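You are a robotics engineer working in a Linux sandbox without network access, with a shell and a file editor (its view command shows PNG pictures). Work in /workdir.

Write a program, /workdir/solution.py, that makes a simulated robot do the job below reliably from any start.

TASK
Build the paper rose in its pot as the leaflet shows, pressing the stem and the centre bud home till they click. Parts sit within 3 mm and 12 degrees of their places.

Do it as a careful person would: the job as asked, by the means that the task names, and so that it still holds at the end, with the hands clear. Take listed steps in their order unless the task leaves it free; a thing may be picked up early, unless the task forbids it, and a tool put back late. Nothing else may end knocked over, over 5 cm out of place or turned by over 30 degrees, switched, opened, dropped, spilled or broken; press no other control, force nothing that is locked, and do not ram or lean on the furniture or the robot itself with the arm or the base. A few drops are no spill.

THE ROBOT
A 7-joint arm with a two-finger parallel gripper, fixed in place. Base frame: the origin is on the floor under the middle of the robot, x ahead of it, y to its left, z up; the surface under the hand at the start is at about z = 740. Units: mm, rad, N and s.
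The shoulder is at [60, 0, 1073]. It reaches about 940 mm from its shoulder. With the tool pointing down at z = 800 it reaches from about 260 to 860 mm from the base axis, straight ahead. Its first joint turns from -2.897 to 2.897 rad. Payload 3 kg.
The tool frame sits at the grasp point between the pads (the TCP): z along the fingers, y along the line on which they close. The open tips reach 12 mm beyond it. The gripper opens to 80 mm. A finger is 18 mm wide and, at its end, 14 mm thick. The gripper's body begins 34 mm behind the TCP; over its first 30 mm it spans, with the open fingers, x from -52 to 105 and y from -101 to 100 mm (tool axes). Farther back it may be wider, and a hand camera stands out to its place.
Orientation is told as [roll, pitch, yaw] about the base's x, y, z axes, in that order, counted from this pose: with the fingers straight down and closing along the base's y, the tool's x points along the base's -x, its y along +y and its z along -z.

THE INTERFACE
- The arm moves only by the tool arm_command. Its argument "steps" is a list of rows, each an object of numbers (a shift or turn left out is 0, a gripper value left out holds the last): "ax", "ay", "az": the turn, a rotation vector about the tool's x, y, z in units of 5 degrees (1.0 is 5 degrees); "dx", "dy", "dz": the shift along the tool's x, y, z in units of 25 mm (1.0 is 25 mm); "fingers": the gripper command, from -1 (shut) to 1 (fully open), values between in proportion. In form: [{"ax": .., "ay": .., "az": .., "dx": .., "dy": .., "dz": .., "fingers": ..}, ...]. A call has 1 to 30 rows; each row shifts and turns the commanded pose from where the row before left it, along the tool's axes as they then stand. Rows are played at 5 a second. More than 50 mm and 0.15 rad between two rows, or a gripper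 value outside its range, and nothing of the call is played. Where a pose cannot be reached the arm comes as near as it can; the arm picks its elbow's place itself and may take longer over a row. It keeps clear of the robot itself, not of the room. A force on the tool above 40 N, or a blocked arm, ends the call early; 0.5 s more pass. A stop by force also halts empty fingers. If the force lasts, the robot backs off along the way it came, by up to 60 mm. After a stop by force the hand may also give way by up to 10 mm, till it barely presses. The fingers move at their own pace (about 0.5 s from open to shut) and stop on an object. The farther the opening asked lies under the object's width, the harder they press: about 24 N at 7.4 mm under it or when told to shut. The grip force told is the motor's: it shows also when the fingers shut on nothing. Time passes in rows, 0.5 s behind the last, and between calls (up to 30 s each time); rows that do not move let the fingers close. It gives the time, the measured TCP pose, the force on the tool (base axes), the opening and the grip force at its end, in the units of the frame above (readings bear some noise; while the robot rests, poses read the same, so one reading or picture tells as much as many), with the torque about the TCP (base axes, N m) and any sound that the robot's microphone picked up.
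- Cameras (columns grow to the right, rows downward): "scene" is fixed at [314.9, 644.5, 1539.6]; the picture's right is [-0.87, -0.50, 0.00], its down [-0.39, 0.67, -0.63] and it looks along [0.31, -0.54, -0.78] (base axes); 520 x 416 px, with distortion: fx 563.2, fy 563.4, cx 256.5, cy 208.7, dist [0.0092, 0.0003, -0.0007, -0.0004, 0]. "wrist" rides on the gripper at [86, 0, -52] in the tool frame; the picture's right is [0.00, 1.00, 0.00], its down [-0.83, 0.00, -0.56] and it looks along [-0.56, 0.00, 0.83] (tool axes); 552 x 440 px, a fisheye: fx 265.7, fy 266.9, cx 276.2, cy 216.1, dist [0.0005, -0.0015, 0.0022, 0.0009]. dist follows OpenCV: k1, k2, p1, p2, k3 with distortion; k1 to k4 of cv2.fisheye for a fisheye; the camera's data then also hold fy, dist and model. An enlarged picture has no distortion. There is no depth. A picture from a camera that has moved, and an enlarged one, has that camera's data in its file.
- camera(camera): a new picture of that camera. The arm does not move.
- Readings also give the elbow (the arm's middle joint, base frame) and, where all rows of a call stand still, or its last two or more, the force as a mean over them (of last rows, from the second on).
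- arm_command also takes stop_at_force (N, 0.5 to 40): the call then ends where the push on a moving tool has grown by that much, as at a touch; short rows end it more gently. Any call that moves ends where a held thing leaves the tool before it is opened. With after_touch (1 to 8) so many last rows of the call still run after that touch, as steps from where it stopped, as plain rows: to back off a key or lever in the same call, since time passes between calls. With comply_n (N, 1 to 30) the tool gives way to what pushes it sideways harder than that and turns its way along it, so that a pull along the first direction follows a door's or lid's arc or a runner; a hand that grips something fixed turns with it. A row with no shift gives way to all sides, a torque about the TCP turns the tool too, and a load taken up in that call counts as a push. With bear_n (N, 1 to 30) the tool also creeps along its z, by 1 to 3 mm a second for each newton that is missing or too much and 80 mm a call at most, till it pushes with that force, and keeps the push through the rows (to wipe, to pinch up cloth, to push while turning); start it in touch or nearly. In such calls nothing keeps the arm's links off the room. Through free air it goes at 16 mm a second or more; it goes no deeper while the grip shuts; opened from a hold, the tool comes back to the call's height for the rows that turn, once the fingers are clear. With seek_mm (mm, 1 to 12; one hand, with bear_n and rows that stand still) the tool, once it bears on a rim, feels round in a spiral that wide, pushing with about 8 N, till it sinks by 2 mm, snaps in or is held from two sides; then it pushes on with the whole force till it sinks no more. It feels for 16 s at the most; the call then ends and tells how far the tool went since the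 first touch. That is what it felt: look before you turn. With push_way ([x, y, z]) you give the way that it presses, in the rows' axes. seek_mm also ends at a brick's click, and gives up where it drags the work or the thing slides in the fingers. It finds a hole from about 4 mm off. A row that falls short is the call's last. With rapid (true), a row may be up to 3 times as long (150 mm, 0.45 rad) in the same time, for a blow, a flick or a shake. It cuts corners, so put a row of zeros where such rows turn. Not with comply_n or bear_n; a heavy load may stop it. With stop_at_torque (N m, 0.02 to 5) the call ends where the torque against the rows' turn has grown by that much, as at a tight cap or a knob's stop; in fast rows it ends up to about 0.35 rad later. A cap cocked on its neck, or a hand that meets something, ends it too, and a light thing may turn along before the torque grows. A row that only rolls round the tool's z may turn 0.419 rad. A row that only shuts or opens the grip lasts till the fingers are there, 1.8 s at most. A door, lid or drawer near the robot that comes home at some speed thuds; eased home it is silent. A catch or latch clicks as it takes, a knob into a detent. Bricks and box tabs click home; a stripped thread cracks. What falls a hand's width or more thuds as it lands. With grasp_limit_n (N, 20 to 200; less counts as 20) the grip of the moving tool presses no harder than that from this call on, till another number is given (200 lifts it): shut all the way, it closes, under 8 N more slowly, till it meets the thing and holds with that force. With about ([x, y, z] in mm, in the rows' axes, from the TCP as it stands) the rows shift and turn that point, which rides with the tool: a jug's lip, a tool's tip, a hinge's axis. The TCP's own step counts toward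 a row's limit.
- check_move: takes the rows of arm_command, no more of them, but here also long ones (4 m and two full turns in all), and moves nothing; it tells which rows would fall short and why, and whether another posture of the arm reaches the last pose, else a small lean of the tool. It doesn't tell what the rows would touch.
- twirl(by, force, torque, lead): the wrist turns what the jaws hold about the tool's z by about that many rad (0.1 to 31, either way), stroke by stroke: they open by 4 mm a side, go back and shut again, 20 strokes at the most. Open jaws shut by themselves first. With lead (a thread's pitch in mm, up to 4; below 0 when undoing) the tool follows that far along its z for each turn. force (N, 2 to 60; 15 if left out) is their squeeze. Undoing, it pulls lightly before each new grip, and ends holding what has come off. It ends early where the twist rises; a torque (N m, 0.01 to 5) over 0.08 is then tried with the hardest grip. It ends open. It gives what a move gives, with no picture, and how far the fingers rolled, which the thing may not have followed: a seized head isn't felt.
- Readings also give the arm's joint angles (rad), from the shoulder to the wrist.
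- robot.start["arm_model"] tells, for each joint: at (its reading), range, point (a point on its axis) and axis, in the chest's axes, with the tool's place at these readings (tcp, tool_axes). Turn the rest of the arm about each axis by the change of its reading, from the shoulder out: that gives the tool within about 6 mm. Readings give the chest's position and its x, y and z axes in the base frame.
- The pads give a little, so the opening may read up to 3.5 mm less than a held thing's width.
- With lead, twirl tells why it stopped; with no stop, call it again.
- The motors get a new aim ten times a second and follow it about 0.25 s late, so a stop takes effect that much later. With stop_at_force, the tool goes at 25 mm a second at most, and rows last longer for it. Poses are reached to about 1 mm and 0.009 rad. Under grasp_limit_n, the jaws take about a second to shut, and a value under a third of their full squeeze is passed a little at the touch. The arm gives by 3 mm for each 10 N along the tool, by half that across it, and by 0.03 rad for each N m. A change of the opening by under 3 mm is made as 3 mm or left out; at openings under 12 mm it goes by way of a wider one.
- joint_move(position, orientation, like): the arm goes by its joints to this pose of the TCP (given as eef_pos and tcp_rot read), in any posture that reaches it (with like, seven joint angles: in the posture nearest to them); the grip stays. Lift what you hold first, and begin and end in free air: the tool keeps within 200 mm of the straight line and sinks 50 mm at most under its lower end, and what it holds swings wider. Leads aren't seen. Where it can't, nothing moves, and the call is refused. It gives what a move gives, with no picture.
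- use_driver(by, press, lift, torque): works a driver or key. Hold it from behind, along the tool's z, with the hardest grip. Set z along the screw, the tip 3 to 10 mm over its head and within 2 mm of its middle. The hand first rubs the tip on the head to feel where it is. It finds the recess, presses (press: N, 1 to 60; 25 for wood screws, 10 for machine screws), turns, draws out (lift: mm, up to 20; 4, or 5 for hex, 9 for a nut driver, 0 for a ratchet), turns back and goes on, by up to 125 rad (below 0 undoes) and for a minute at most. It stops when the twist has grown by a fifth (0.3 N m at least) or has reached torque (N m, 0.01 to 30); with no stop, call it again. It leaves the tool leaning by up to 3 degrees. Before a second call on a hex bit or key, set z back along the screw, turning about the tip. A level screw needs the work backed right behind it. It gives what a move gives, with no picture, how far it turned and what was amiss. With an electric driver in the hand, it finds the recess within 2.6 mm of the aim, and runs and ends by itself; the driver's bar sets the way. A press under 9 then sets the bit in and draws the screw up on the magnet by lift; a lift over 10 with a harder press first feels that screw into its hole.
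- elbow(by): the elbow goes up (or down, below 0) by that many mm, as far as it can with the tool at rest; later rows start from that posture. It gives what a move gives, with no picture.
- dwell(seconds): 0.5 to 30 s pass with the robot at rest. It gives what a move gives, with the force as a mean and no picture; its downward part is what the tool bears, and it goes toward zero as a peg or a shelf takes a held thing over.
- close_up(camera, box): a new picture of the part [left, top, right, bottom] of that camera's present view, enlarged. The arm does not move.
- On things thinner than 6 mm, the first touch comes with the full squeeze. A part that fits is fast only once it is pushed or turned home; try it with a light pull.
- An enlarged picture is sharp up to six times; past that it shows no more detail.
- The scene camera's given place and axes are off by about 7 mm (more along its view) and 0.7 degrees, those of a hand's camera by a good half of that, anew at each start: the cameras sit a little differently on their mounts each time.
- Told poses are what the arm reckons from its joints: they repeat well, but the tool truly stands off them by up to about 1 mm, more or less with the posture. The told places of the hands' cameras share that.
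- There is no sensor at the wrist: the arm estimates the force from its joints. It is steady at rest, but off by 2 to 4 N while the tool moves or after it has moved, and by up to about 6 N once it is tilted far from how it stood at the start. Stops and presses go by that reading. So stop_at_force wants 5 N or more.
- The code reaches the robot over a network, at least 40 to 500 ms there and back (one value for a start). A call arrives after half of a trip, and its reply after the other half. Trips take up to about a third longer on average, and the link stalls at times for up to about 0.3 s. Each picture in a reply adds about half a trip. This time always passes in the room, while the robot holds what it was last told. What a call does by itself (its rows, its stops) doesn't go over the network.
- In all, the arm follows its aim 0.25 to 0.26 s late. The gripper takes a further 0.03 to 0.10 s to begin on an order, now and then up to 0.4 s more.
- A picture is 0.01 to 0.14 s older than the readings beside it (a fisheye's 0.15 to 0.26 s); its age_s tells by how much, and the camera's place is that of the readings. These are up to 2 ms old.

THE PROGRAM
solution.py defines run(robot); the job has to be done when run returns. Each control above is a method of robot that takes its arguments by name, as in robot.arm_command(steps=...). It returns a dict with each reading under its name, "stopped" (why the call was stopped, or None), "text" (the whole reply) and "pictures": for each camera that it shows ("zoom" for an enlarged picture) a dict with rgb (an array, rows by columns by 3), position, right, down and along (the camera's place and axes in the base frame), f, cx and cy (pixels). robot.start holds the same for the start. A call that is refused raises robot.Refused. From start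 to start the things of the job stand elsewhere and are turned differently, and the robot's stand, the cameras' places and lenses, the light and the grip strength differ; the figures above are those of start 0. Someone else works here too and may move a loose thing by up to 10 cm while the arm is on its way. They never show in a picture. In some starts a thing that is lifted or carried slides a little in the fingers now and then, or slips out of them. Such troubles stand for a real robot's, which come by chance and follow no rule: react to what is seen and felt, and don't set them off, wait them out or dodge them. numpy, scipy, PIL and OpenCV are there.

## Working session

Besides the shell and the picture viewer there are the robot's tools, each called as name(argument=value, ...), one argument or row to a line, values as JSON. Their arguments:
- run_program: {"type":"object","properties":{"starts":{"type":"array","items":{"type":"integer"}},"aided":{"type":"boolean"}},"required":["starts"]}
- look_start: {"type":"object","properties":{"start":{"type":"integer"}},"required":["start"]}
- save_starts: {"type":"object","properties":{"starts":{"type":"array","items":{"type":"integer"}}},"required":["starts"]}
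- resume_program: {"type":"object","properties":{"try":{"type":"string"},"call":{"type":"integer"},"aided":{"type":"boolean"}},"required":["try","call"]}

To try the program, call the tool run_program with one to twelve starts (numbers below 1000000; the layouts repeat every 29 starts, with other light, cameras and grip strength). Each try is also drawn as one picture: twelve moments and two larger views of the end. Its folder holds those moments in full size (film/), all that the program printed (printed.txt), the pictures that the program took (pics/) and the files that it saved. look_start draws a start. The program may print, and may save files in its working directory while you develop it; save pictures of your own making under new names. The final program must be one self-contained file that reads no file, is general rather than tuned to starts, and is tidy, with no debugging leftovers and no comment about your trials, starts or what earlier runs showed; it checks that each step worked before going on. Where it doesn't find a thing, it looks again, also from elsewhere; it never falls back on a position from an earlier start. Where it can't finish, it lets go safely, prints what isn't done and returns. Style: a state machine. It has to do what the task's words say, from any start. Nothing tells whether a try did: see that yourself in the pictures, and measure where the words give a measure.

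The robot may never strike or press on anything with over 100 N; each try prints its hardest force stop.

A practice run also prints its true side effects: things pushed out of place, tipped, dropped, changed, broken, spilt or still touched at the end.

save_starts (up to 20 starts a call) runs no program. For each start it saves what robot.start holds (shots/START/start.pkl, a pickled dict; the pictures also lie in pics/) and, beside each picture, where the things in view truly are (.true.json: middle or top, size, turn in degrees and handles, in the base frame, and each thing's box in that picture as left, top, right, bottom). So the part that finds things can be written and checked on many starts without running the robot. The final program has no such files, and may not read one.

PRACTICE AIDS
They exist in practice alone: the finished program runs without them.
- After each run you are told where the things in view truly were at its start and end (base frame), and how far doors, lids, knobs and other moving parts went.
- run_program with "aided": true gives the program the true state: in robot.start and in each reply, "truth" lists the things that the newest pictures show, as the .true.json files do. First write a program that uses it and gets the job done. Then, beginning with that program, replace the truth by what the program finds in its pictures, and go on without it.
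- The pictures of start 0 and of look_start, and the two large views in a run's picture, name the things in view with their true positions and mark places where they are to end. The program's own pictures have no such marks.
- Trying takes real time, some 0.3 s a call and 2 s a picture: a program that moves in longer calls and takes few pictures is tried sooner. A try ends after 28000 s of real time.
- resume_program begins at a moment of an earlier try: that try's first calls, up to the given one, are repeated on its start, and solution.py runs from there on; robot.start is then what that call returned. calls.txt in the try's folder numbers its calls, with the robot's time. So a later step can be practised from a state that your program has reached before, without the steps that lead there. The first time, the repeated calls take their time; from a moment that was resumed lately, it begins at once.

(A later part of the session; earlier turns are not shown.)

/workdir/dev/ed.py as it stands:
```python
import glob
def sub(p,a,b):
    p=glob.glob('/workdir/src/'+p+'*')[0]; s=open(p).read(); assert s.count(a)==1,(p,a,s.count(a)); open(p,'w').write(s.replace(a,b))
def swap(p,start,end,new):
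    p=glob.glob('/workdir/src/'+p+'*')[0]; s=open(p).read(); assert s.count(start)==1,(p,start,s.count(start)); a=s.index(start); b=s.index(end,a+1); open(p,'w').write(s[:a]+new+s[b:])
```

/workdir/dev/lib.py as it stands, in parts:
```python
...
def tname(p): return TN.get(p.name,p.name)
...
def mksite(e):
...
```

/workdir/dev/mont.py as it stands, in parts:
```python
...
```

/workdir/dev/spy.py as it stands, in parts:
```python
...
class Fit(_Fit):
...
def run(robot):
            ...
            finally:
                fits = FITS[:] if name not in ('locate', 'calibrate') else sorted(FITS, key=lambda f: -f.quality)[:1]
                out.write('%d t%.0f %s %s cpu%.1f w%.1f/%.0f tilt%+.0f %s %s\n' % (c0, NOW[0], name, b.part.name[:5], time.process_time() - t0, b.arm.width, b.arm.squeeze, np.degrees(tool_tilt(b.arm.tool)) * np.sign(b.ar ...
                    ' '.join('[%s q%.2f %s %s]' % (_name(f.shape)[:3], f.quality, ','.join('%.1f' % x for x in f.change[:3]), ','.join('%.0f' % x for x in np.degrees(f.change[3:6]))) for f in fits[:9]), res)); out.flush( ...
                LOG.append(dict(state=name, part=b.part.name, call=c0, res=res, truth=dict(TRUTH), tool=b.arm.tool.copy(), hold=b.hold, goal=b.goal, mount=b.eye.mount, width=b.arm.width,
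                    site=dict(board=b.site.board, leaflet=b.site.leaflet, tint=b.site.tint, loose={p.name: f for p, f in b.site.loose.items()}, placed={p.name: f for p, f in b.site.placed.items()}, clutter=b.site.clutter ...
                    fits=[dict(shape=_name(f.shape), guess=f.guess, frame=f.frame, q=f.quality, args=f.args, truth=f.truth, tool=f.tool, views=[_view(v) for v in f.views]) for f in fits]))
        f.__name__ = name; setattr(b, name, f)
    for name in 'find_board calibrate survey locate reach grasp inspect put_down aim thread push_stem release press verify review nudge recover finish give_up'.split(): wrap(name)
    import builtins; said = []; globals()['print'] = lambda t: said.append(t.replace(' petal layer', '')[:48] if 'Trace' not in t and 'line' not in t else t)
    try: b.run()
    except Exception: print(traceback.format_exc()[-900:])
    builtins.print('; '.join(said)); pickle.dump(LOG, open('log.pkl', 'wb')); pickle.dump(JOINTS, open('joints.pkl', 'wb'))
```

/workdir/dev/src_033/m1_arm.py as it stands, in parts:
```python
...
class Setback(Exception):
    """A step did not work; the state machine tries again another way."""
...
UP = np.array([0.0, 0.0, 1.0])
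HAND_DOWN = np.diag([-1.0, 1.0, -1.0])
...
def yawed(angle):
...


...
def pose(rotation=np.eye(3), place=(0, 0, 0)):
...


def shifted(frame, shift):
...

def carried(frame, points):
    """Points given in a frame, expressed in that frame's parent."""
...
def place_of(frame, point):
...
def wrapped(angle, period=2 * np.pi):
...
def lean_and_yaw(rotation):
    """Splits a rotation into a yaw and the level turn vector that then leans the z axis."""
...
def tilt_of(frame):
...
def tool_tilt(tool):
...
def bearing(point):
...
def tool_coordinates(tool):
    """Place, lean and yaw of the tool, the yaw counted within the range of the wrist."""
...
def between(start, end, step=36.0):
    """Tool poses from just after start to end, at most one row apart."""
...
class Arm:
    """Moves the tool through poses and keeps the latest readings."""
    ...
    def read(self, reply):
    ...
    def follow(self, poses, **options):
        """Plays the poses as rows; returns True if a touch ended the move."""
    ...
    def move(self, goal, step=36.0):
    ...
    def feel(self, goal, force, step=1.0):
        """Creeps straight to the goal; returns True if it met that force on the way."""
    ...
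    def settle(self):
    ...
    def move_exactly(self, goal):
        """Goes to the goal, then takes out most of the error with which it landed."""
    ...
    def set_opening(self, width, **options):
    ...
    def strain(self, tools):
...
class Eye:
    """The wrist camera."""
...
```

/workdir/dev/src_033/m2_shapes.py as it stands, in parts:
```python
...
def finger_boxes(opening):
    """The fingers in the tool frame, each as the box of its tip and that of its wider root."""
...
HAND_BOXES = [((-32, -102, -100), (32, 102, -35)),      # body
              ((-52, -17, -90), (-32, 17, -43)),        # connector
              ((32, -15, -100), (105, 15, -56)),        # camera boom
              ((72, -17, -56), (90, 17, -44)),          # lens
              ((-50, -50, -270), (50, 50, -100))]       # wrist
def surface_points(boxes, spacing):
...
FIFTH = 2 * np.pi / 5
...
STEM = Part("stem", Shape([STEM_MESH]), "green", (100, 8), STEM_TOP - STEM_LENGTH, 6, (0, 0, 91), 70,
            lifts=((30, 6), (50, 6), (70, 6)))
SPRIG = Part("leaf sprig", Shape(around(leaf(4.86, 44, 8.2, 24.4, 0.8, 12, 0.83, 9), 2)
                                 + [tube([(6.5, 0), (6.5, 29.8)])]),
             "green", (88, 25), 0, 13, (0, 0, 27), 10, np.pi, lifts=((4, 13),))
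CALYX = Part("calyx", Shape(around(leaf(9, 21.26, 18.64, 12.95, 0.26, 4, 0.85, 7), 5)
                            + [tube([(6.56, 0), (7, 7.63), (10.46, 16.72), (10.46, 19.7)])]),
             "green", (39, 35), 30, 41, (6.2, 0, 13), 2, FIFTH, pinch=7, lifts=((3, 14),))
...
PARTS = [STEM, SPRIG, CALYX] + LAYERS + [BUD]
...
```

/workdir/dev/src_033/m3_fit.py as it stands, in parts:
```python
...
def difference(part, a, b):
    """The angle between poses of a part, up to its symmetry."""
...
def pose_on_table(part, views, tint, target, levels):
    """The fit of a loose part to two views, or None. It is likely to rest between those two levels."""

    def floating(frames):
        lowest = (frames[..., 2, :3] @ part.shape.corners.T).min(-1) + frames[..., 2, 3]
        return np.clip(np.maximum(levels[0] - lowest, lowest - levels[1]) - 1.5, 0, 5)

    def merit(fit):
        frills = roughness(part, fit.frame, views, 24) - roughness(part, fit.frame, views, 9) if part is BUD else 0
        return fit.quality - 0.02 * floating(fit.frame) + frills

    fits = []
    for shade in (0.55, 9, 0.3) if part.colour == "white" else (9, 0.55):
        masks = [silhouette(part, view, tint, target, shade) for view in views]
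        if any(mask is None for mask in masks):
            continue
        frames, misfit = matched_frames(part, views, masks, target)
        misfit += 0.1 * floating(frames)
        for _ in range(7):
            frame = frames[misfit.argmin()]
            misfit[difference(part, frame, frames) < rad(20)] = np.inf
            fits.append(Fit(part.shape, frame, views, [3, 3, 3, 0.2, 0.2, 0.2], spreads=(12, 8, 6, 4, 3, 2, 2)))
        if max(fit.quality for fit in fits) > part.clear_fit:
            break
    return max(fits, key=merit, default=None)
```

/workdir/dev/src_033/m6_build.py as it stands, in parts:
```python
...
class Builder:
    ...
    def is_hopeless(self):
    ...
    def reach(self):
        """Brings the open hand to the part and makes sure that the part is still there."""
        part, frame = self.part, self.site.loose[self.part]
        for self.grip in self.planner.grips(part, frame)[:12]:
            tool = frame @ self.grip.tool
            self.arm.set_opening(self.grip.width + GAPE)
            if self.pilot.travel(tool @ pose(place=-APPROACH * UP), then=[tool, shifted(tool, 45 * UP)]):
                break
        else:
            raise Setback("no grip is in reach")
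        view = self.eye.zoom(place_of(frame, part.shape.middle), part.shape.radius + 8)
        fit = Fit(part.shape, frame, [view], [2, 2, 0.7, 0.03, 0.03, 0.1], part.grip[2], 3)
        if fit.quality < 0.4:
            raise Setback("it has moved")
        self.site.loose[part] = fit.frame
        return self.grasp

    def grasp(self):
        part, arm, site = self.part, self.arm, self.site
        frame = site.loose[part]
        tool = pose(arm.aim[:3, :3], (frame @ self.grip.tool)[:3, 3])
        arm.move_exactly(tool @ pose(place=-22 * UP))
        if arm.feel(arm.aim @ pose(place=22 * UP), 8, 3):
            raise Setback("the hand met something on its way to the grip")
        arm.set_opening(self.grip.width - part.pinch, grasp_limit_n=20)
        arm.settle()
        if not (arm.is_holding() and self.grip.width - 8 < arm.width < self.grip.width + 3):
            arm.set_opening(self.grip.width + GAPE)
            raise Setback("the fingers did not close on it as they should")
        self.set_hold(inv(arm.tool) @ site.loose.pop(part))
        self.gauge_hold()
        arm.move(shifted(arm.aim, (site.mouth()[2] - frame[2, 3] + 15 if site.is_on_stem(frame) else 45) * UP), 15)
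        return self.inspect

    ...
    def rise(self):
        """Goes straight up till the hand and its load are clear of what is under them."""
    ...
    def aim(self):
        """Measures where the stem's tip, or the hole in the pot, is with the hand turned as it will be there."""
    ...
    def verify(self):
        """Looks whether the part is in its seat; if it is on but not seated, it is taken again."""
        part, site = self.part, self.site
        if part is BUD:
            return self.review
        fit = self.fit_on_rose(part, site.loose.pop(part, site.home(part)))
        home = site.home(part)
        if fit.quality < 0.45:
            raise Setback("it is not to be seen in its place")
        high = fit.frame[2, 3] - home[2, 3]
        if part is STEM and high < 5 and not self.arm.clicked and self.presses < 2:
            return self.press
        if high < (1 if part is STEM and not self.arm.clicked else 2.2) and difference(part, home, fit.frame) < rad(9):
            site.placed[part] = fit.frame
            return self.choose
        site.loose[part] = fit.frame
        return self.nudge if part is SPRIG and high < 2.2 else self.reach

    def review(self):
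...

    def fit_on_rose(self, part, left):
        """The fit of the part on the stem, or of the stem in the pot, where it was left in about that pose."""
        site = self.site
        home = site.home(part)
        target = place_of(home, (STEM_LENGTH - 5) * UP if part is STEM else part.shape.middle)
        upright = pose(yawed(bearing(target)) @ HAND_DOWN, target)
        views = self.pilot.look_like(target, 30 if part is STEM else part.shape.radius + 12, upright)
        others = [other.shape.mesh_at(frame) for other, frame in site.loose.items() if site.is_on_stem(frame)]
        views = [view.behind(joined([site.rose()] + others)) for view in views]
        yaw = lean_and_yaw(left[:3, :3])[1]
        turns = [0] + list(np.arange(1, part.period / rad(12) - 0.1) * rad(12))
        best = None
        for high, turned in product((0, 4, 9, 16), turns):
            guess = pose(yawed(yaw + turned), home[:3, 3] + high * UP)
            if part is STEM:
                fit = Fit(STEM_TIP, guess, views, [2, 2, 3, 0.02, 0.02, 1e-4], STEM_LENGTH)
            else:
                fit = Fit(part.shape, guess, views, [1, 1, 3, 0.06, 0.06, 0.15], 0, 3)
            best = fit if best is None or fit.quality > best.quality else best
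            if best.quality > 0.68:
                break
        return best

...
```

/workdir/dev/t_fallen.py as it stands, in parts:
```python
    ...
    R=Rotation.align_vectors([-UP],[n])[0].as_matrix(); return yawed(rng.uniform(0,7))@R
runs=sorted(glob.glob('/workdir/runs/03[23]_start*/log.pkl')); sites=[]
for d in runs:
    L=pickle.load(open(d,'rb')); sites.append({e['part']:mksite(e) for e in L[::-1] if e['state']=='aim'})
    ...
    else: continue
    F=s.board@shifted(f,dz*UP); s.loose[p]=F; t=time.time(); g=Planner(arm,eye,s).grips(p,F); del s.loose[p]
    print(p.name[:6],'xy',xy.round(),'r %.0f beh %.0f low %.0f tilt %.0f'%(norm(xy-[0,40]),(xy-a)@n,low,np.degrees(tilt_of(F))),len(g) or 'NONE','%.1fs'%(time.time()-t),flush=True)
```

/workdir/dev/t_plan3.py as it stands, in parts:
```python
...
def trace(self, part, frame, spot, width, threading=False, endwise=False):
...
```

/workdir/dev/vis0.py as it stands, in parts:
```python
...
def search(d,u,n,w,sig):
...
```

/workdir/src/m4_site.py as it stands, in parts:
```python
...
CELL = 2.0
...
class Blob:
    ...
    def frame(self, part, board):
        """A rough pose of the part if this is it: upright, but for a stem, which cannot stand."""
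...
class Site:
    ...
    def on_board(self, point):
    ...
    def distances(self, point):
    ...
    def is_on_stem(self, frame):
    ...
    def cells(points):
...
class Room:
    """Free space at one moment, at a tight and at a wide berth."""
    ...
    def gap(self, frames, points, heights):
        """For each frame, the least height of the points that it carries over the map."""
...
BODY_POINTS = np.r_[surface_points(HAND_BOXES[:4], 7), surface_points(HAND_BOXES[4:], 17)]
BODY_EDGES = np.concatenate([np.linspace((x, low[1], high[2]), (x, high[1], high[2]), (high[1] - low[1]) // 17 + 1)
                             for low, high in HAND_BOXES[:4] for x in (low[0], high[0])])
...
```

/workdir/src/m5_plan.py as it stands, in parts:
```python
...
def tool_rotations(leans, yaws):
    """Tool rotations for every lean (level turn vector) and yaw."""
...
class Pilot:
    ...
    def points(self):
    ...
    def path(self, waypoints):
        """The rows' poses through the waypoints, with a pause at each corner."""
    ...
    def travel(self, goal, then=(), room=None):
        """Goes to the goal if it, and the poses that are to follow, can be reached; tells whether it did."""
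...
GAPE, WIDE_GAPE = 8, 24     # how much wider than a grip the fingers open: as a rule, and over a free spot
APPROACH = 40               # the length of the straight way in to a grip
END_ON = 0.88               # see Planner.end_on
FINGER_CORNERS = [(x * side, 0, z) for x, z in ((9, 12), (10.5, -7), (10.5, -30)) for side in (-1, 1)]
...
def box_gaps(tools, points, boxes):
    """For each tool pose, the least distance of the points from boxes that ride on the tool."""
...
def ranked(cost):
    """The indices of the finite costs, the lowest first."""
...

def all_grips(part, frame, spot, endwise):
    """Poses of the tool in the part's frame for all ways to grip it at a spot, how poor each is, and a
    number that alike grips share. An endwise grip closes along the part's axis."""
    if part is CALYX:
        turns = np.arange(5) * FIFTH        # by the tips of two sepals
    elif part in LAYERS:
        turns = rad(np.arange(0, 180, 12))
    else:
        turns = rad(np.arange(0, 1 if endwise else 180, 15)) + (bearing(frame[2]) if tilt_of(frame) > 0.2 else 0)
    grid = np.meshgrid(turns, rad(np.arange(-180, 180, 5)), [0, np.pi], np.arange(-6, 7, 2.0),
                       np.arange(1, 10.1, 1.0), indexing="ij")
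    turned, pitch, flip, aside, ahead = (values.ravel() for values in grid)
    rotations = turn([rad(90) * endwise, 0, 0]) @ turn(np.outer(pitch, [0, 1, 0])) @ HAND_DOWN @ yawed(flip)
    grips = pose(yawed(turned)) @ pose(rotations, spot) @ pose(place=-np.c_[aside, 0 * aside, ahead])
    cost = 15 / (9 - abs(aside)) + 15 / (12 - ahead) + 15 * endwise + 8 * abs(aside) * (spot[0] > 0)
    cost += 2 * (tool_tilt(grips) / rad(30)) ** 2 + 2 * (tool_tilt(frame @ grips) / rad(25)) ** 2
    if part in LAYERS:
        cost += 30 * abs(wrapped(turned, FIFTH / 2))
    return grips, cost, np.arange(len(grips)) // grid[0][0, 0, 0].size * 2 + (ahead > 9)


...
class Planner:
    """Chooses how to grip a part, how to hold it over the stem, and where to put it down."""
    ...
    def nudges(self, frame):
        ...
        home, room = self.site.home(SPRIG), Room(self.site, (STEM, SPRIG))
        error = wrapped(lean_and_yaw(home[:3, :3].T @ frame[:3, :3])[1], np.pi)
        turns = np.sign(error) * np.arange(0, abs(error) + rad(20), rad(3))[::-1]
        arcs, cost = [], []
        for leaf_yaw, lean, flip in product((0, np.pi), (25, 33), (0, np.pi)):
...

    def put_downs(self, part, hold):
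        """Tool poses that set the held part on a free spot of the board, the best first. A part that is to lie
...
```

```bash
cd /workdir/dev; python - <<'E'
s=open('t_fallen.py').read()
s=s.replace("del s.loose[p]\n","OUT.append((s,p.name,F,len(g))); del s.loose[p]\n").replace("runs=sorted","OUT=[]\nruns=sorted")
s+='''
pickle.dump([(dict(site=dict(board=s.board,leaflet=s.leaflet,tint=s.tint,clutter=s.clutter,loose={q.name:f for q,f in s.loose.items()},placed={q.name:f for q,f in s.placed.items()})),n,F,g) for s,n,F,g in OUT],open('/tmp/fallen%d.pkl'%seed,'wb'))
'''
open('t_fallen.py','w').write(s)
E
export OMP_NUM_THREADS=1; (python t_fallen.py 1 70 > /tmp/f1.txt &  python t_fallen.py 2 70 > /tmp/f2.txt; wait)
cat > t_why.py <<'E'
from lib import *
class Rb: start=pickle.load(open('/workdir/shots/0/start.pkl','rb'))
arm=Arm(Rb); eye=Eye(arm); N={p.name:p for p in PARTS}
for e,n,F,g in sum([pickle.load(open('/tmp/fallen%d.pkl'%k,'rb')) for k in (1,2)],[]):
    if g: continue
    s=mksite(e); part=N[n]; s.loose[part]=frame=F; out=[]
    for spot,width in [(part.grip,part.width)]+[(h*UP,w) for h,w in part.lifts][:1]:
        grips,cost,kind=all_grips(part,frame,spot,False); grips=grips[tool_tilt(frame@grips)<rad(56)][::7]; c=[]
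        room,fingers=Room(s,(part,STEM)),finger_boxes(width+GAPE); tips=surface_points(fingers[::2]+finger_boxes(width)[::2],5)
        grips=grips[room.gap(frame@grips,tips[tips[:,2]>5],room.tight)>.6]; c.append(len(grips))
        grips=grips[room.gap(frame@grips,surface_points(fingers,3.7),room.tight)>.3]; c.append(len(grips))
        grips=grips[room.gap(frame@grips,BODY_POINTS,room.tight)>1.5]; c.append(len(grips))
        grips=grips[:: len(grips)//300+1]; c.append(len(grips))
        if len(grips): grips=grips[box_gaps(grips,part.shape.points[:700],HAND_BOXES+fingers+finger_boxes(width+2.5))>.5]; c.append(len(grips))
        if len(grips): grips=grips[np.isfinite(arm.strain(frame@grips))]; c.append(len(grips))
        out.append(c)
    print(n[:6],s.on_board(place_of(F,part.shape.middle)).round(),'tilt %.0f'%np.degrees(tilt_of(F)),'R %.0f'%norm(F[:2,3]),out)
E
python t_why.py
```

```text
centre [ -4. 165.  -1.] tilt 92 R 779 [[0, 0, 0, 0], [0, 0, 0, 0]]
red pe [ 18. 102.  11.] tilt 61 R 729 [[921, 712, 0, 0], [533, 386, 0, 0]]
red pe [57. 82. 11.] tilt 61 R 757 [[2, 0, 0, 0], [21, 2, 0, 0]]
pale p [-62.  73.  12.] tilt 0 R 816 [[2189, 1297, 141, 141, 141, 0], [1960, 1111, 86, 86, 86, 0]]
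centre [-49. 136.   8.] tilt 92 R 919 [[200, 198, 0, 0], [389, 387, 0, 0]]
calyx [-97.  95.  11.] tilt 50 R 745 [[450, 450, 0, 0], [18, 12, 0, 0]]
centre [-63.  52.   8.] tilt 92 R 733 [[62, 10, 0, 0], [0, 0, 0, 0]]
red pe [61. 43. 12.] tilt 61 R 725 [[0, 0, 0, 0], [0, 0, 0, 0]]
red pe [61. 54. 11.] tilt 61 R 735 [[0, 0, 0, 0], [0, 0, 0, 0]]
white  [-67. 149.  12.] tilt 180 R 923 [[509, 444, 78, 78, 78, 0], [1726, 1566, 185, 185, 185, 0]]
leaf s [  7. -52.  11.] tilt 70 R 662 [[415, 221, 41, 41, 18, 18], [108, 108, 2, 2, 0]]
pale p [-45.  94.  11.] tilt 0 R 812 [[2543, 1477, 17, 17, 17, 0], [2280, 1196, 7, 7, 7, 0]]
calyx [65. 23. 11.] tilt 51 R 686 [[0, 0, 0, 0], [0, 0, 0, 0]]
red pe [-34. 138.   9.] tilt 61 R 762 [[1188, 555, 0, 0], [803, 322, 0, 0]]
centre [ -1. -20.   8.] tilt 92 R 642 [[0, 0, 0, 0], [0, 0, 0, 0]]
leaf s [89. 18. 12.] tilt 112 R 736 [[90, 36, 0, 0], [191, 5, 0, 0]]
centre [-16. -17.   8.] tilt 92 R 705 [[0, 0, 0, 0], [0, 0, 0, 0]]
calyx [ 50. 102.  11.] tilt 50 R 739 [[3, 0, 0, 0], [85, 15, 0, 0]]
cream  [48. 97. 12.] tilt 0 R 727 [[2942, 2003, 0, 0], [2701, 1847, 0, 0]]
pale p [-32. 106.  11.] tilt 180 R 877 [[0, 0, 0, 0], [272, 205, 3, 3, 3, 0]]
calyx [-59. 117.  11.] tilt 50 R 854 [[0, 0, 0, 0], [0, 0, 0, 0]]
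red pe [-96. 117.  11.] tilt 62 R 895 [[453, 216, 0, 0], [386, 163, 1, 1, 1, 0]]
centre [  4. 175.  -1.] tilt 92 R 928 [[0, 0, 0, 0], [115, 92, 0, 0]]
calyx [ 30. 102.  10.] tilt 180 R 876 [[68, 57, 4, 4, 4, 0], [795, 421, 49, 49, 29, 0]]
red pe [ 37. 103.  11.] tilt 180 R 784 [[0, 0, 0, 0], [501, 339, 0, 0]]
pale p [  2. 123.  11.] tilt 0 R 901 [[3921, 2750, 6, 6, 6, 0], [3545, 2537, 2, 2, 2, 0]]
red pe [-63.  43.  12.] tilt 61 R 765 [[0, 0, 0, 0], [0, 0, 0, 0]]
red pe [-16. -22.  12.] tilt 61 R 621 [[0, 0, 0, 0], [0, 0, 0, 0]]
leaf s [ 15. 128.  11.] tilt 70 R 856 [[1070, 414, 0, 0], [298, 83, 0, 0]]
red pe [-60.  65.  11.] tilt 61 R 732 [[0, 0, 0, 0], [0, 0, 0, 0]]
calyx [66.  7. 11.] tilt 50 R 686 [[0, 0, 0, 0], [0, 0, 0, 0]]
leaf s [-55.  79.  11.] tilt 70 R 880 [[168, 30, 17, 17, 0], [109, 55, 14, 14, 1, 0]]
deep p [ 30. 109.  11.] tilt 0 R 825 [[3213, 2016, 14, 14, 14, 0], [2917, 1841, 6, 6, 6, 0]]
leaf s [-29. 131.  12.] tilt 112 R 807 [[119, 118, 0, 0], [1755, 1321, 0, 0]]
centre [-33. 178.  -1.] tilt 92 R 946 [[0, 0, 0, 0], [0, 0, 0, 0]]
cream  [ -3. 158.  10.] tilt 0 R 936 [[948, 678, 0, 0], [663, 457, 0, 0]]
```

```bash
cd /workdir/dev; cat > drops.py <<'E'
from lib import *
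import re
for d in sorted(glob.glob('/workdir/runs/0[23]*_start*')):
    if not os.path.exists(d+'/log.pkl') or int(d[14:17])<int(sys.argv[1]): continue
    T=[l.split() for l in open(d+'/trace.txt') if l[0]!=' ']
    if not any(w[2]=='recover' for w in T): continue
    L=pickle.load(open(d+'/log.pkl','rb'))
    if len(L)!=len(T): continue
    for i,e in enumerate(L):
        if e['state']=='recover' and e['hold'] is None and L[i-1]['hold'] is not None:
            g=max(j for j in range(i) if L[j]['state']=='grasp'); p=next(q for q in PARTS if q.name==e['part'])
            nx=next((x for x in L[i:] if x['state'] in('locate','verify')),L[-1]); t=nx['truth'].get(tname(p)); B=inv(e['site']['board'])
            print(d[14:],e['part'][:5],L[i-1]['state'],'after %ds'%(int(T[i-1][1][1:])-int(T[g][1][1:])),'from',(place_of(B,L[i-1]['tool'][:3,3])-[0,40,0]).round(),'to',(place_of(B,t['centre'])-[0,40,0]).round(),t.get('tilt'),L[i-1]['res'][8:40])
E
python drops.py 20
```

```text
023_start9 calyx thread after 43s from [  1.  -6. 136.] to [223. -35.  12.] 48 a move ended early: stopped in r
025_start10 calyx aim after 3s from [-137.   -6.  123.] to [-180.  -54.   10.] 48 a move ended early: stopped in r
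025_start10 calyx aim after 5s from [-50.  37. 191.] to [-92.   4.  12.] 48 a move ended early: stopped in r
028_start7 leaf  aim after 9s from [-142.   12.  240.] to [-172.    7.   12.] 110 a move ended early: the held thi
029_start10 calyx aim after 5s from [-198.  -48.  194.] to [-210.  -53.   10.] 180 a move ended early: the held thi
029_start10 calyx put_down after 4s from [243. -49.  97.] to [245. -52.  10.] 180 a move ended early: the held thi
029_start10 calyx put_down after 13s from [257. -48.  26.] to [245. -62.  10.] 180 a move ended early: stopped in r
029_start10 calyx put_down after 5s from [203. -44. 190.] to [212. -48.  10.] 180 a move ended early: the held thi
029_start10 calyx put_down after 10s from [-246. -114.  190.] to [-237. -110.   12.] 48 a move ended early: the held thi
029_start10 cream aim after 3s from [ -43. -151.  198.] to [ -45. -157.   11.] 0 a move ended early: stopped in r
029_start7 pale  aim after 4s from [173. -62. 198.] to [171. -73.  11.] 0 a move ended early: stopped in r
029_start7 red p grasp after 0s from [ 244. -162.   71.] to [ 245. -161.   11.] 0 a move ended early: stopped in r
030_start18 stem inspect after 9s from [ 158. -158.   78.] to [ 143. -198.   -1.] 83 SAB 81
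030_start19 stem inspect after 12s from [-234. -164.   78.] to [-215. -124.    3.] 90 SAB 95
030_start21 stem inspect after 11s from [ 173. -160.   78.] to [ 188. -117.    3.] 90 SAB 95
030_start22 stem inspect after 11s from [  62. -160.   78.] to [  99. -138.    3.] 90 SAB 95
031_start18 stem inspect after 8s from [ 158. -159.   78.] to [ 130. -192.    0.] 83 SAB 81
031_start18 leaf  inspect after 11s from [-176. -129.   78.] to [-158. -113.   11.] 71 SAB 86
031_start18 calyx inspect after 14s from [ 164. -125.   78.] to [ 138. -121.   10.] 0 SAB 85
031_start18 white inspect after 8s from [ 160. -113.   78.] to [ 112. -111.   13.] 7 SAB 95
031_start18 cream inspect after 10s from [ 160. -111.   78.] to [ 109. -140.   11.] 0 SAB 115
031_start18 pale  inspect after 10s from [ 175. -112.   78.] to [143. -97.  12.] 7 SAB 95
031_start18 deep  inspect after 9s from [ 160. -112.   78.] to [ 127. -105.   14.] 33 SAB 90
031_start18 red p inspect after 9s from [175. -80.  78.] to [123. -57.  11.] 77 SAB 95
031_start18 centr inspect after 6s from [-167. -101.   78.] to [-154.  -86.    8.] 89 SAB 54
031_start19 stem inspect after 12s from [-233. -164.   78.] to [-202. -133.    3.] 90 SAB 95
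031_start19 leaf  inspect after 11s from [-160. -128.   78.] to [-169. -108.   11.] 71 SAB 100
031_start19 calyx grasp after 0s from [-100. -230.   52.] to [-111. -235.    1.] 48 a move ended early: stopped in r
031_start19 calyx inspect after 8s from [-195. -120.   78.] to [-203. -125.   10.] 180 SAB 120
031_start19 white inspect after 11s from [ -64. -129.   78.] to [  -3. -117.   17.] 31 SAB 95
031_start19 cream inspect after 12s from [ -48. -128.   78.] to [ -11. -111.   15.] 21 SAB 95
031_start19 pale  inspect after 14s from [-159. -129.   78.] to [-124. -113.   11.] 0 SAB 90
031_start19 deep  inspect after 10s from [ -49. -128.   78.] to [ -11. -112.   11.] 0 SAB 95
031_start19 red p inspect after 12s from [-194. -125.   78.] to [-210. -103.   11.] 77 SAB 125
031_start19 centr inspect after 11s from [-195. -119.   78.] to [-162. -130.    8.] 89 SAB 175
031_start21 stem inspect after 11s from [ 173. -161.   78.] to [ 189. -119.    3.] 90 SAB 95
031_start21 leaf  inspect after 14s from [238. -32.  78.] to [215. -36.  11.] 71 SAB 96
031_start21 calyx inspect after 4s from [ -90. -147.  156.] to [-134.  -70.   13.] 49 a move ended early: the held thi
031_start21 calyx put_down after 28s from [253. -43.  59.] to [247. -78.  11.] 38 a move ended early: stopped in r
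031_start21 white inspect after 8s from [224. -31.  78.] to [194. -14.  11.] 0 SAB 70
031_start21 cream inspect after 12s from [224. -31.  78.] to [185.   5.  11.] 0 SAB 115
031_start21 pale  inspect after 10s from [223. -32.  78.] to [185. -10.  11.] 0 SAB 100
031_start21 deep  inspect after 12s from [224. -32.  78.] to [188. -12.  11.] 0 SAB 95
031_start21 red p inspect after 10s from [240. -33.  78.] to [209. -14.  11.] 0 SAB 94
031_start21 centr inspect after 9s from [240. -22.  78.] to [249. -16.  15.] 180 SAB 175
031_start21 centr aim after 6s from [213. -38. 202.] to [212. -34.   8.] 89 a move ended early: the held thi
031_start21 centr aim after 6s from [166. -18. 216.] to [141. -10.   8.] 89 a move ended early: the held thi
031_start22 stem inspect after 12s from [  77. -160.   78.] to [ 114. -138.    3.] 90 SAB 95
031_start22 leaf  inspect after 11s from [  80. -128.   78.] to [ 100. -106.   11.] 71 SAB 95
031_start22 calyx inspect after 10s from [  83. -117.   79.] to [  72. -131.   10.] 180 SAB 95
031_start22 white inspect after 10s from [-160. -112.   78.] to [-151.  -76.   11.] 0 SAB 79
031_start22 cream inspect after 11s from [ 176. -112.   78.] to [205. -83.  13.] 8 SAB 95
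031_start22 pale  inspect after 11s from [192. -47.  78.] to [215. -15.  11.] 0 SAB 94
031_start22 deep  inspect after 10s from [176. -80.  78.] to [205. -53.  11.] 0 SAB 95
031_start22 red p inspect after 13s from [176. -79.  78.] to [127. -59.  11.] 77 SAB 95
031_start22 centr inspect after 13s from [ 183. -142.   78.] to [ 153. -136.    8.] 89 SAB 155
032_start26 pale  grasp after 0s from [ 113. -211.   60.] to [ 113. -211.    2.] 0 a move ended early: stopped in r
032_start31 pale  aim after 4s from [ 270. -140.  190.] to [ 267. -141.   11.] 0 a move ended early: stopped in r
033_start32 calyx aim after 30s from [-32.  57. 197.] to [-66. 123.   5.] 148 a move ended early: stopped in r
```

```bash
cd /workdir/dev; python - <<'E'
from ed import *
sub('m3','''        for _ in range(7):
            frame = frames[misfit.argmin()]
            misfit[difference(part, frame, frames) < rad(20)] = np.inf
            fits.append(Fit(part.shape, frame, views, [3, 3, 3, 0.2, 0.2, 0.2], spreads=(12, 8, 6, 4, 3, 2, 2)))
''','''        for _ in range(7):
            frame = frames[misfit.argmin()]
            misfit[difference(part, frame, frames) < rad(20)] = np.inf
            fits.append(Fit(part.shape, frame, views, doubt, spreads=(12, 8, 6, 4, 3, 2, 2)))
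''')
sub('m3','''    fits = []
    for shade''','''    doubt, fits = [3, 3, 3, 0.2, 0.2, 0.2], []
    for yaw, level in product(np.arange(0, part.period - 0.01, rad(18)), set(levels)):
        upright = pose(yawed(yaw), np.r_[target[:2], level])
        fits.append(Fit(part.shape, upright, views, [6, 6, 1, 0.05, 0.05, 0.2], reach=12))
    for shade''')
sub('m5','''    def put_downs(self''','''    def twists(self, part, frame):
        """Tool poses before and after turning a seated layer to its place by the tops of its petals, the best first."""
        home = self.site.home(part)
        yaws = FIFTH / 4 + FIFTH / 2 * np.arange(10)[:, None] + [yaw_error(part, home, frame), 0]
        tools = pose(home[:3, :3] @ yawed(yaws) @ HAND_DOWN, np.r_[frame[:2, 3], home[2, 3] + 19 + 12])
        flat, room = tools.reshape(-1, 4, 4), Room(self.site, PARTS)
        cost = self.arm.strain(flat) + 5 * abs(tool_coordinates(flat)[:, 6] - bearing(flat[:, :3, 3]))
        cost[room.gap(flat, BODY_POINTS, room.wide) < 8] = np.inf
        return tools[ranked(cost.reshape(-1, 2).max(1))]

    def sweeps(self, part, frame):
        """Tool poses before and after a push with the shut fingertips that brings a part into the open,
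        the best first."""
        site, room = self.site, Room(self.site, (part,))
        own, middle = carried(frame, part.shape.points[:700]), place_of(frame, part.shape.middle)
        openness = np.minimum(ndimage.distance_transform_edt(room.bare < 15) * CELL, 50)
        openness += np.minimum(site.distances(site.pot[:3, 3]), 150)
        leans = np.r_[[[0, 0, 0]], np.kron(rad([[18], [35]]), yawed(np.arange(8) * np.pi / 4)[..., 0])]
        fingers, pushes, cost = surface_points(finger_boxes(0), 3.7), [], []
        for way in yawed(rad(np.arange(0, 360, 15)))[..., 0]:
            if room.gap(pose(place=np.outer(np.arange(10, SWEEP, 8), way)), own, room.bare).min() < -9:
                continue
            for rotation in tool_rotations(leans, bearing(way) + rad([0, 90, 180, 270])):
                tips = fingers @ rotation.T
                height = own[:, 2].min() + 4 - tips[:, 2].min()
                ahead = (tips[tips[:, 2] + height < own[:, 2].max()] @ way).max(initial=0)
                marks = np.array([((own - middle) @ way).min() - ahead - 3, SWEEP - ahead - 10])
                pushes.append(pose(rotation, np.r_[middle[:2], height] + np.outer(marks, way)))
                cost.append(20 * tool_tilt(pushes[-1][0]) - openness[site.cells(site.on_board(middle + SWEEP * way))])
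        pushes, cost = np.reshape(pushes, (-1, 2, 4, 4)), np.array(cost)
        for points in (BODY_EDGES, fingers, BODY_POINTS):
            for share in np.linspace(0, 1, 6):
                tools = (1 - share) * pushes[:, 0] + share * pushes[:, 1]
                clear = room.gap(tools, points, room.tight) > 1.5
                pushes, cost = pushes[clear], cost[clear]
        return pushes[ranked(cost + self.arm.strain(pushes.reshape(-1, 4, 4)).reshape(-1, 2).max(1))]

    def put_downs(self''')
sub('m5','''END_ON = 0.88  ''','''SWEEP = 70                  # how far a part is pushed to get it into the open
END_ON = 0.88  ''')
sub('m5','''        error = wrapped(lean_and_yaw(home[:3, :3].T @ frame[:3, :3])[1], np.pi)
''','''        error = yaw_error(SPRIG, home, frame)
''')
sub('m5','''def all_grips(''','''def yaw_error(part, home, frame):
    return wrapped(lean_and_yaw(home[:3, :3].T @ frame[:3, :3])[1], part.period)


def all_grips(''')
sub('m6','''        else:
            raise Setback("no grip is in reach")
''','''        else:
            return self.sweep
''')
sub('m6','''    def grasp(self):''','''    def sweep(self):
        """Pushes a part that cannot be gripped where it lies out into the open."""
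        part, arm, frame = self.part, self.arm, self.site.loose[self.part]
        if self.site.is_on_stem(frame) or (part is STEM and tilt_of(frame) < 0.2):
            raise Setback("no grip is in reach")
        arm.set_opening(0)
        for start, end in self.planner.sweeps(part, frame)[:12]:
            if self.pilot.travel(shifted(start, 35 * UP), then=[start, end]):
                break
        else:
            raise Setback("it can neither be gripped nor pushed into the open")
        if not arm.feel(start, 8, 3):
            arm.feel(end, 8, 3)
        self.rise()
        self.put_aside.append(part)
        return self.give_up if self.is_hopeless() else self.survey

    def grasp(self):''')
sub('m6','''        return self.nudge if part is SPRIG and high < 2.2 else self.reach
''','''        if high < 2.2 and part is not STEM and part is not CALYX:
            self.put_aside.append(part)
            return self.give_up if self.is_hopeless() else self.nudge if part is SPRIG else self.twist
        return self.reach
''')
sub('m6','''    def fit_on_rose(''','''    def twist(self):
        """Turns a seated layer by its petals' tops, which stand a little over the rim of the layer round it."""
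        part, arm, site = self.part, self.arm, self.site
        arm.set_opening(part.width + GAPE)
        for start, end in self.planner.twists(part, site.loose[part]):
            if self.pilot.travel(shifted(start, 30 * UP), then=[start, end]):
                break
        else:
            raise Setback("it cannot be reached to turn it")
        arm.move_exactly(shifted(start, 8 * UP))
        if arm.feel(shifted(arm.aim, -8 * UP), 6):
            arm.move(shifted(arm.aim, 0.7 * UP))
        arm.set_opening(part.width - part.pinch, grasp_limit_n=20)
        arm.follow(pose(between(start, end)[:, :3, :3], arm.aim[:3, 3]))
        arm.settle()
        arm.set_opening(part.width + GAPE)
        self.rise()
        site.loose[part] = site.home(part)
        return self.verify

    def fit_on_rose(''')
E
sed -i 's/review nudge recover/review nudge twist sweep recover/' spy.py
cat > t_sweep.py <<'E'
from lib import *
class Rb: start=pickle.load(open('/workdir/shots/0/start.pkl','rb'))
arm=Arm(Rb); eye=Eye(arm); N={p.name:p for p in PARTS}
for e,n,F,g in pickle.load(open('/tmp/fallen%s.pkl'%sys.argv[1],'rb')):
    if g: continue
    s=mksite(e); part=N[n]; s.loose[part]=F; P=Planner(arm,eye,s); o=''; t=time.time()
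    for k in range(3):
        W=P.sweeps(part,s.loose[part])
        if not len(W): o+=' NOSWEEP'; break
        d=(W[0,1]-W[0,0])[:3,3]; d*=SWEEP/norm(d); s.loose[part]=shifted(s.loose[part],d)
        o+=' %d->%s lean%.0f'%(len(W),s.on_board(place_of(s.loose[part],part.shape.middle))[:2].round(),np.degrees(tool_tilt(W[0,0])))
        if P.grips(part,s.loose[part]): o+=' ok'; break
    print(n[:6],s.on_board(place_of(F,part.shape.middle)).round(),'R %.0f'%norm(F[:2,3]),o,'%.0fs'%(time.time()-t))
E
export OMP_NUM_THREADS=1; (python t_sweep.py 1 > /tmp/f1.txt &  python t_sweep.py 2 > /tmp/f2.txt; wait); cat /tmp/f1.txt /tmp/f2.txt
```

```text
centre [ -4. 165.  -1.] R 779  NOSWEEP 0s
red pe [ 18. 102.  11.] R 729  NOSWEEP 0s
red pe [57. 82. 11.] R 757  NOSWEEP 0s
pale p [-62.  73.  12.] R 816  NOSWEEP 0s
centre [-49. 136.   8.] R 919  NOSWEEP 0s
calyx [-97.  95.  11.] R 745  NOSWEEP 0s
centre [-63.  52.   8.] R 733  NOSWEEP 0s
red pe [61. 43. 12.] R 725  NOSWEEP 0s
red pe [61. 54. 11.] R 735  NOSWEEP 0s
white  [-67. 149.  12.] R 923  NOSWEEP 0s
leaf s [  7. -52.  11.] R 662  2->[ -42. -102.] lean18 ok 1s
pale p [-45.  94.  11.] R 812  NOSWEEP 0s
calyx [65. 23. 11.] R 686  6->[ 65. -47.] lean35 ok 0s
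red pe [-34. 138.   9.] R 762  NOSWEEP 0s
centre [ -1. -20.   8.] R 642  NOSWEEP 0s
leaf s [89. 18. 12.] R 736  7->[88. 88.] lean0 ok 1s
centre [-16. -17.   8.] R 705  NOSWEEP 0s
calyx [ 50. 102.  11.] R 739  NOSWEEP 0s
cream  [48. 97. 12.] R 727  NOSWEEP 0s
pale p [-32. 106.  11.] R 877  NOSWEEP 0s
calyx [-59. 117.  11.] R 854  NOSWEEP 0s
red pe [-96. 117.  11.] R 895  NOSWEEP 0s
centre [  4. 175.  -1.] R 928  NOSWEEP 0s
calyx [ 30. 102.  10.] R 876  NOSWEEP 0s
red pe [ 37. 103.  11.] R 784  NOSWEEP 0s
pale p [  2. 123.  11.] R 901  NOSWEEP 0s
red pe [-63.  43.  12.] R 765  NOSWEEP 0s
red pe [-16. -22.  12.] R 621  NOSWEEP 0s
leaf s [ 15. 128.  11.] R 856  NOSWEEP 0s
red pe [-60.  65.  11.] R 732  NOSWEEP 0s
calyx [66.  7. 11.] R 686  2->[116.  56.] lean18 3->[151.  -4.] lean35 ok 1s
leaf s [-55.  79.  11.] R 880  NOSWEEP 0s
deep p [ 30. 109.  11.] R 825  NOSWEEP 0s
leaf s [-29. 131.  12.] R 807  NOSWEEP 0s
centre [-33. 178.  -1.] R 946  NOSWEEP 0s
cream  [ -3. 158.  10.] R 936  NOSWEEP 0s
```

```bash
cd /workdir/dev; python - <<'E'
from ed import *
sub('m5','height = own[:, 2].min() + 4 - tips[:, 2].min()','height = own[:, 2].min() + min(0.6 * np.ptp(own[:, 2]), 10) - tips[:, 2].min()')
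sub('m5','''                pushes, cost = pushes[clear], cost[clear]
''','''                pushes, cost = pushes[clear], cost[clear]; DBG.append(len(cost))
''')
s=open('t_sweep.py').read().replace("W=P.sweeps","DBG=[]; W=P.sweeps").replace("' NOSWEEP'","' NOSWEEP %s'%DBG[::3]")
open('t_sweep.py','w').write(s)
E
export OMP_NUM_THREADS=1; (python t_sweep.py 1 > /tmp/f1.txt &  python t_sweep.py 2 > /tmp/f2.txt; wait); cat /tmp/f1.txt /tmp/f2.txt
```

```text
Traceback (most recent call last):
  File "/workdir/dev/t_sweep.py", line 8, in <module>
    DBG=[]; W=P.sweeps(part,s.loose[part])
              ~~~~~~~~^^^^^^^^^^^^^^^^^^^^
  File "/workdir/src/m5_plan.py", line 361, in sweeps
    pushes, cost = pushes[clear], cost[clear]; DBG.append(len(cost))
                                               ^^^
NameError: name 'DBG' is not defined
Traceback (most recent call last):
  File "/workdir/dev/t_sweep.py", line 8, in <module>
    DBG=[]; W=P.sweeps(part,s.loose[part])
              ~~~~~~~~^^^^^^^^^^^^^^^^^^^^
  File "/workdir/src/m5_plan.py", line 361, in sweeps
    pushes, cost = pushes[clear], cost[clear]; DBG.append(len(cost))
                                               ^^^
NameError: name 'DBG' is not defined
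```

```bash
cd /workdir/dev; sed -i 's/DBG=\[\]; W/import lib; DBG=lib.DBG=[]; W/' t_sweep.py
export OMP_NUM_THREADS=1; (python t_sweep.py 1 > /tmp/f1.txt &  python t_sweep.py 2 > /tmp/f2.txt; wait); cat /tmp/f1.txt /tmp/f2.txt
```

```text
centre [ -4. 165.  -1.] R 779  NOSWEEP [9, 4, 1, 1, 0, 0] 0s
red pe [ 18. 102.  11.] R 729  NOSWEEP [8, 0, 0, 0, 0, 0] 0s
red pe [57. 82. 11.] R 757  NOSWEEP [47, 4, 0, 0, 0, 0] 0s
pale p [-62.  73.  12.] R 816  NOSWEEP [15, 3, 0, 0, 0, 0] 0s
centre [-49. 136.   8.] R 919  NOSWEEP [91, 23, 12, 12, 7, 6] 0s
calyx [-97.  95.  11.] R 745  NOSWEEP [323, 128, 7, 0, 0, 0] 0s
centre [-63.  52.   8.] R 733  NOSWEEP [23, 12, 4, 1, 1, 1] 0s
red pe [61. 43. 12.] R 725  NOSWEEP [17, 7, 2, 0, 0, 0] 0s
red pe [61. 54. 11.] R 735  NOSWEEP [25, 9, 4, 0, 0, 0] 0s
white  [-67. 149.  12.] R 923  NOSWEEP [46, 30, 19, 19, 18, 17] 0s
leaf s [  7. -52.  11.] R 662  4->[ -42. -102.] lean0 ok 1s
pale p [-45.  94.  11.] R 812  NOSWEEP [11, 0, 0, 0, 0, 0] 0s
calyx [65. 23. 11.] R 686  12->[100.  84.] lean18 78->[150.  34.] lean18 ok 1s
red pe [-34. 138.   9.] R 762  NOSWEEP [25, 0, 0, 0, 0, 0] 0s
centre [ -1. -20.   8.] R 642  NOSWEEP [20, 7, 4, 0, 0, 0] 0s
leaf s [89. 18. 12.] R 736  7->[88. 88.] lean0 ok 1s
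centre [-16. -17.   8.] R 705  NOSWEEP [20, 9, 3, 0, 0, 0] 0s
calyx [ 50. 102.  11.] R 739  NOSWEEP [82, 18, 6, 6, 1, 1] 0s
cream  [48. 97. 12.] R 727  NOSWEEP [27, 0, 0, 0, 0, 0] 0s
pale p [-32. 106.  11.] R 877  NOSWEEP [5, 0, 0, 0, 0, 0] 0s
calyx [-59. 117.  11.] R 854  NOSWEEP [197, 37, 1, 0, 0, 0] 0s
red pe [-96. 117.  11.] R 895  NOSWEEP [373, 157, 66, 66, 48, 43] 0s
centre [  4. 175.  -1.] R 928  NOSWEEP [5, 4, 0, 0, 0, 0] 0s
calyx [ 30. 102.  10.] R 876  NOSWEEP [126, 27, 5, 5, 2, 1] 0s
red pe [ 37. 103.  11.] R 784  NOSWEEP [23, 1, 0, 0, 0, 0] 0s
pale p [  2. 123.  11.] R 901  NOSWEEP [20, 0, 0, 0, 0, 0] 0s
red pe [-63.  43.  12.] R 765  NOSWEEP [22, 9, 5, 0, 0, 0] 0s
red pe [-16. -22.  12.] R 621  NOSWEEP [21, 6, 1, 0, 0, 0] 0s
leaf s [ 15. 128.  11.] R 856  NOSWEEP [7, 2, 2, 2, 1, 0] 0s
red pe [-60.  65.  11.] R 732  NOSWEEP [12, 5, 0, 0, 0, 0] 0s
calyx [66.  7. 11.] R 686  15->[127.  42.] lean18 116->[187.   7.] lean0 ok 1s
leaf s [-55.  79.  11.] R 880  NOSWEEP [158, 90, 6, 4, 4, 3] 0s
deep p [ 30. 109.  11.] R 825  NOSWEEP [33, 1, 0, 0, 0, 0] 0s
leaf s [-29. 131.  12.] R 807  5->[-99. 130.] lean18 23->[-169.  129.] lean0 ok 1s
centre [-33. 178.  -1.] R 946  NOSWEEP [13, 6, 1, 1, 0, 0] 0s
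cream  [ -3. 158.  10.] R 936  NOSWEEP [3, 0, 0, 0, 0, 0] 0s
```

```bash
cd /workdir/dev; python - <<'E'
from ed import *
swap('m5','    def sweeps(self','    def put_downs(self','''    def sweeps(self, part, frame):
        """Tool poses before and after a push with the shut fingertips that brings a part into the open,
        the best first."""
        site, room = self.site, Room(self.site, (part,))
        own, middle = carried(frame, part.shape.points[:700]), place_of(frame, part.shape.middle)
        openness = np.minimum(ndimage.distance_transform_edt(room.bare < 15) * CELL, 50)
        openness += np.minimum(site.distances(site.pot[:3, 3]), 150)
        leans = np.r_[[[0, 0, 0]], np.kron(rad([[12], [24], [36]]), yawed(np.arange(8) * np.pi / 4)[..., 0])]
        fingers, pushes, cost = surface_points(finger_boxes(0), 3.7), [], []
        for axes in yawed(rad(np.arange(0, 360, 12))):
            way = axes[:, 0]
            blocked = room.gap(pose(place=np.outer(np.arange(20, SWEEP, 8), way)), own, room.bare).min() < -9
            merit = openness[site.cells(site.on_board(middle + SWEEP * way))] - 60 * blocked
            for rotation in tool_rotations(leans, bearing(way) + rad(np.arange(0, 360, 45))):
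                tips = fingers @ rotation.T
                height = own[:, 2].min() + min(0.6 * np.ptp(own[:, 2]), 10) - tips[:, 2].min()
                tips = tips[tips[:, 2] + height < own[:, 2].max()] @ axes
                marks = np.array([((own - middle) @ way).min() - 3, SWEEP - 10]) - tips[:, 0].max()
                for aside in (-7, 0, 7):
                    places = np.outer(marks, way) + (aside - tips[tips[:, 2].argmin(), 1] / 2) * axes[:, 1]
                    pushes.append(pose(rotation, np.r_[middle[:2], height] + places))
                    cost.append(20 * np.arccos(-rotation[2, 2].clip(-1)) + 2 * abs(aside) - merit)
        pushes, cost = np.array(pushes), np.array(cost)
        for points in (BODY_EDGES, fingers, BODY_POINTS):
            for share in np.linspace(0, 1, 6):
                tools = (1 - share) * pushes[:, 0] + share * pushes[:, 1]
                clear = room.gap(tools, points, room.tight) > 1.5
                pushes, cost = pushes[clear], cost[clear]; DBG.append(len(cost))
        return pushes[ranked(cost + self.arm.strain(pushes.reshape(-1, 4, 4)).reshape(-1, 2).max(1))]

''')
E
export OMP_NUM_THREADS=1; (python t_sweep.py 1 > /tmp/f1.txt &  python t_sweep.py 2 > /tmp/f2.txt; wait); cat /tmp/f1.txt /tmp/f2.txt
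```

```text
centre [ -4. 165.  -1.] R 779  NOSWEEP [80, 31, 11, 7, 0, 0] 1s
red pe [ 18. 102.  11.] R 729  NOSWEEP [98, 0, 0, 0, 0, 0] 1s
red pe [57. 82. 11.] R 757  1->[  5. 128.] lean24 NOSWEEP [171, 0, 0, 0, 0, 0] 2s
pale p [-62.  73.  12.] R 816  NOSWEEP [1437, 78, 2, 2, 2, 2] 1s
centre [-49. 136.   8.] R 919  NOSWEEP [1540, 295, 77, 77, 47, 41] 1s
calyx [-97.  95.  11.] R 745  108->[-164.  116.] lean12 ok 1s
centre [-63.  52.   8.] R 733  1->[-104.   -4.] lean36 ok 1s
red pe [61. 43. 12.] R 725  19->[ 76. -26.] lean24 ok 1s
red pe [61. 54. 11.] R 735  20->[102.  -2.] lean36 ok 2s
white  [-67. 149.  12.] R 923  NOSWEEP [2812, 620, 191, 191, 172, 162] 1s
leaf s [  7. -52.  11.] R 662  317->[ -42. -102.] lean12 ok 3s
pale p [-45.  94.  11.] R 812  NOSWEEP [917, 19, 0, 0, 0, 0] 1s
calyx [65. 23. 11.] R 686  86->[ 65. -47.] lean24 ok 1s
red pe [-34. 138.   9.] R 762  NOSWEEP [324, 3, 0, 0, 0, 0] 1s
centre [ -1. -20.   8.] R 642  6->[-70. -28.] lean24 ok 1s
leaf s [89. 18. 12.] R 736  537->[84. 88.] lean0 ok 3s
centre [-16. -17.   8.] R 705  13->[-86.  -9.] lean24 ok 1s
calyx [ 50. 102.  11.] R 739  9->[120.  95.] lean36 ok 1s
cream  [48. 97. 12.] R 727  NOSWEEP [693, 16, 1, 1, 1, 0] 1s
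pale p [-32. 106.  11.] R 877  NOSWEEP [1004, 37, 1, 1, 1, 1] 1s
calyx [-59. 117.  11.] R 854  NOSWEEP [3284, 779, 123, 91, 5, 5] 1s
red pe [-96. 117.  11.] R 895  NOSWEEP [5766, 2171, 780, 766, 547, 522] 1s
centre [  4. 175.  -1.] R 928  NOSWEEP [124, 46, 16, 11, 0, 0] 1s
calyx [ 30. 102.  10.] R 876  NOSWEEP [2213, 443, 90, 32, 12, 8] 1s
red pe [ 37. 103.  11.] R 784  NOSWEEP [458, 7, 0, 0, 0, 0] 1s
pale p [  2. 123.  11.] R 901  NOSWEEP [325, 3, 1, 1, 0, 0] 1s
red pe [-63.  43.  12.] R 765  NOSWEEP [1644, 140, 38, 22, 20, 19] 1s
red pe [-16. -22.  12.] R 621  NOSWEEP [1920, 170, 28, 13, 0, 0] 1s
leaf s [ 15. 128.  11.] R 856  NOSWEEP [1631, 114, 53, 53, 40, 1] 1s
red pe [-60.  65.  11.] R 732  NOSWEEP [1278, 84, 3, 2, 2, 2] 1s
calyx [66.  7. 11.] R 686  129->[118.  54.] lean24 1167->[147. -10.] lean12 ok 4s
leaf s [-55.  79.  11.] R 880  NOSWEEP [5457, 2878, 398, 20, 7, 6] 1s
deep p [ 30. 109.  11.] R 825  NOSWEEP [685, 20, 0, 0, 0, 0] 1s
leaf s [-29. 131.  12.] R 807  10->[-99. 123.] lean12 293->[-169.  129.] lean0 ok 3s
centre [-33. 178.  -1.] R 946  NOSWEEP [368, 71, 19, 14, 2, 0] 1s
cream  [ -3. 158.  10.] R 936  NOSWEEP [96, 12, 4, 1, 0, 0] 1s
```

```bash
cd /workdir/dev; python - <<'E'
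from ed import *
sub('m5','; DBG.append(len(cost))','')
import glob,re,collections
D=collections.defaultdict(list)
for d in sorted(glob.glob('/workdir/runs/02[3-9]_start*/trace.txt')+glob.glob('/workdir/runs/03[1-3]_start*/trace.txt')):
    w0=None
    for l in open(d):
        if l[0]==' ': continue
        w=l.split(); m=re.search(r' w([\d.]+)/(\d+)',l); W,F=float(m[1]),int(m[2])
        if w[2]=='grasp': w0=W; seq=[]
        if w[2] in('inspect','aim','thread') and w0 and F>1:
            D[w[3]].append(round(W-w0,1))
            if W-w0<-.7: print(d[14:25],w[2],w[3],w0,W,F,l[l.index('SETBACK'):].strip()[:50] if 'SETBACK' in l else '')
for k,v in D.items(): print(k,len(v),min(v),max(v))
E
```

```text
Traceback (most recent call last):
  File "<stdin>", line 9, in <module>
TypeError: 'NoneType' object is not subscriptable
```

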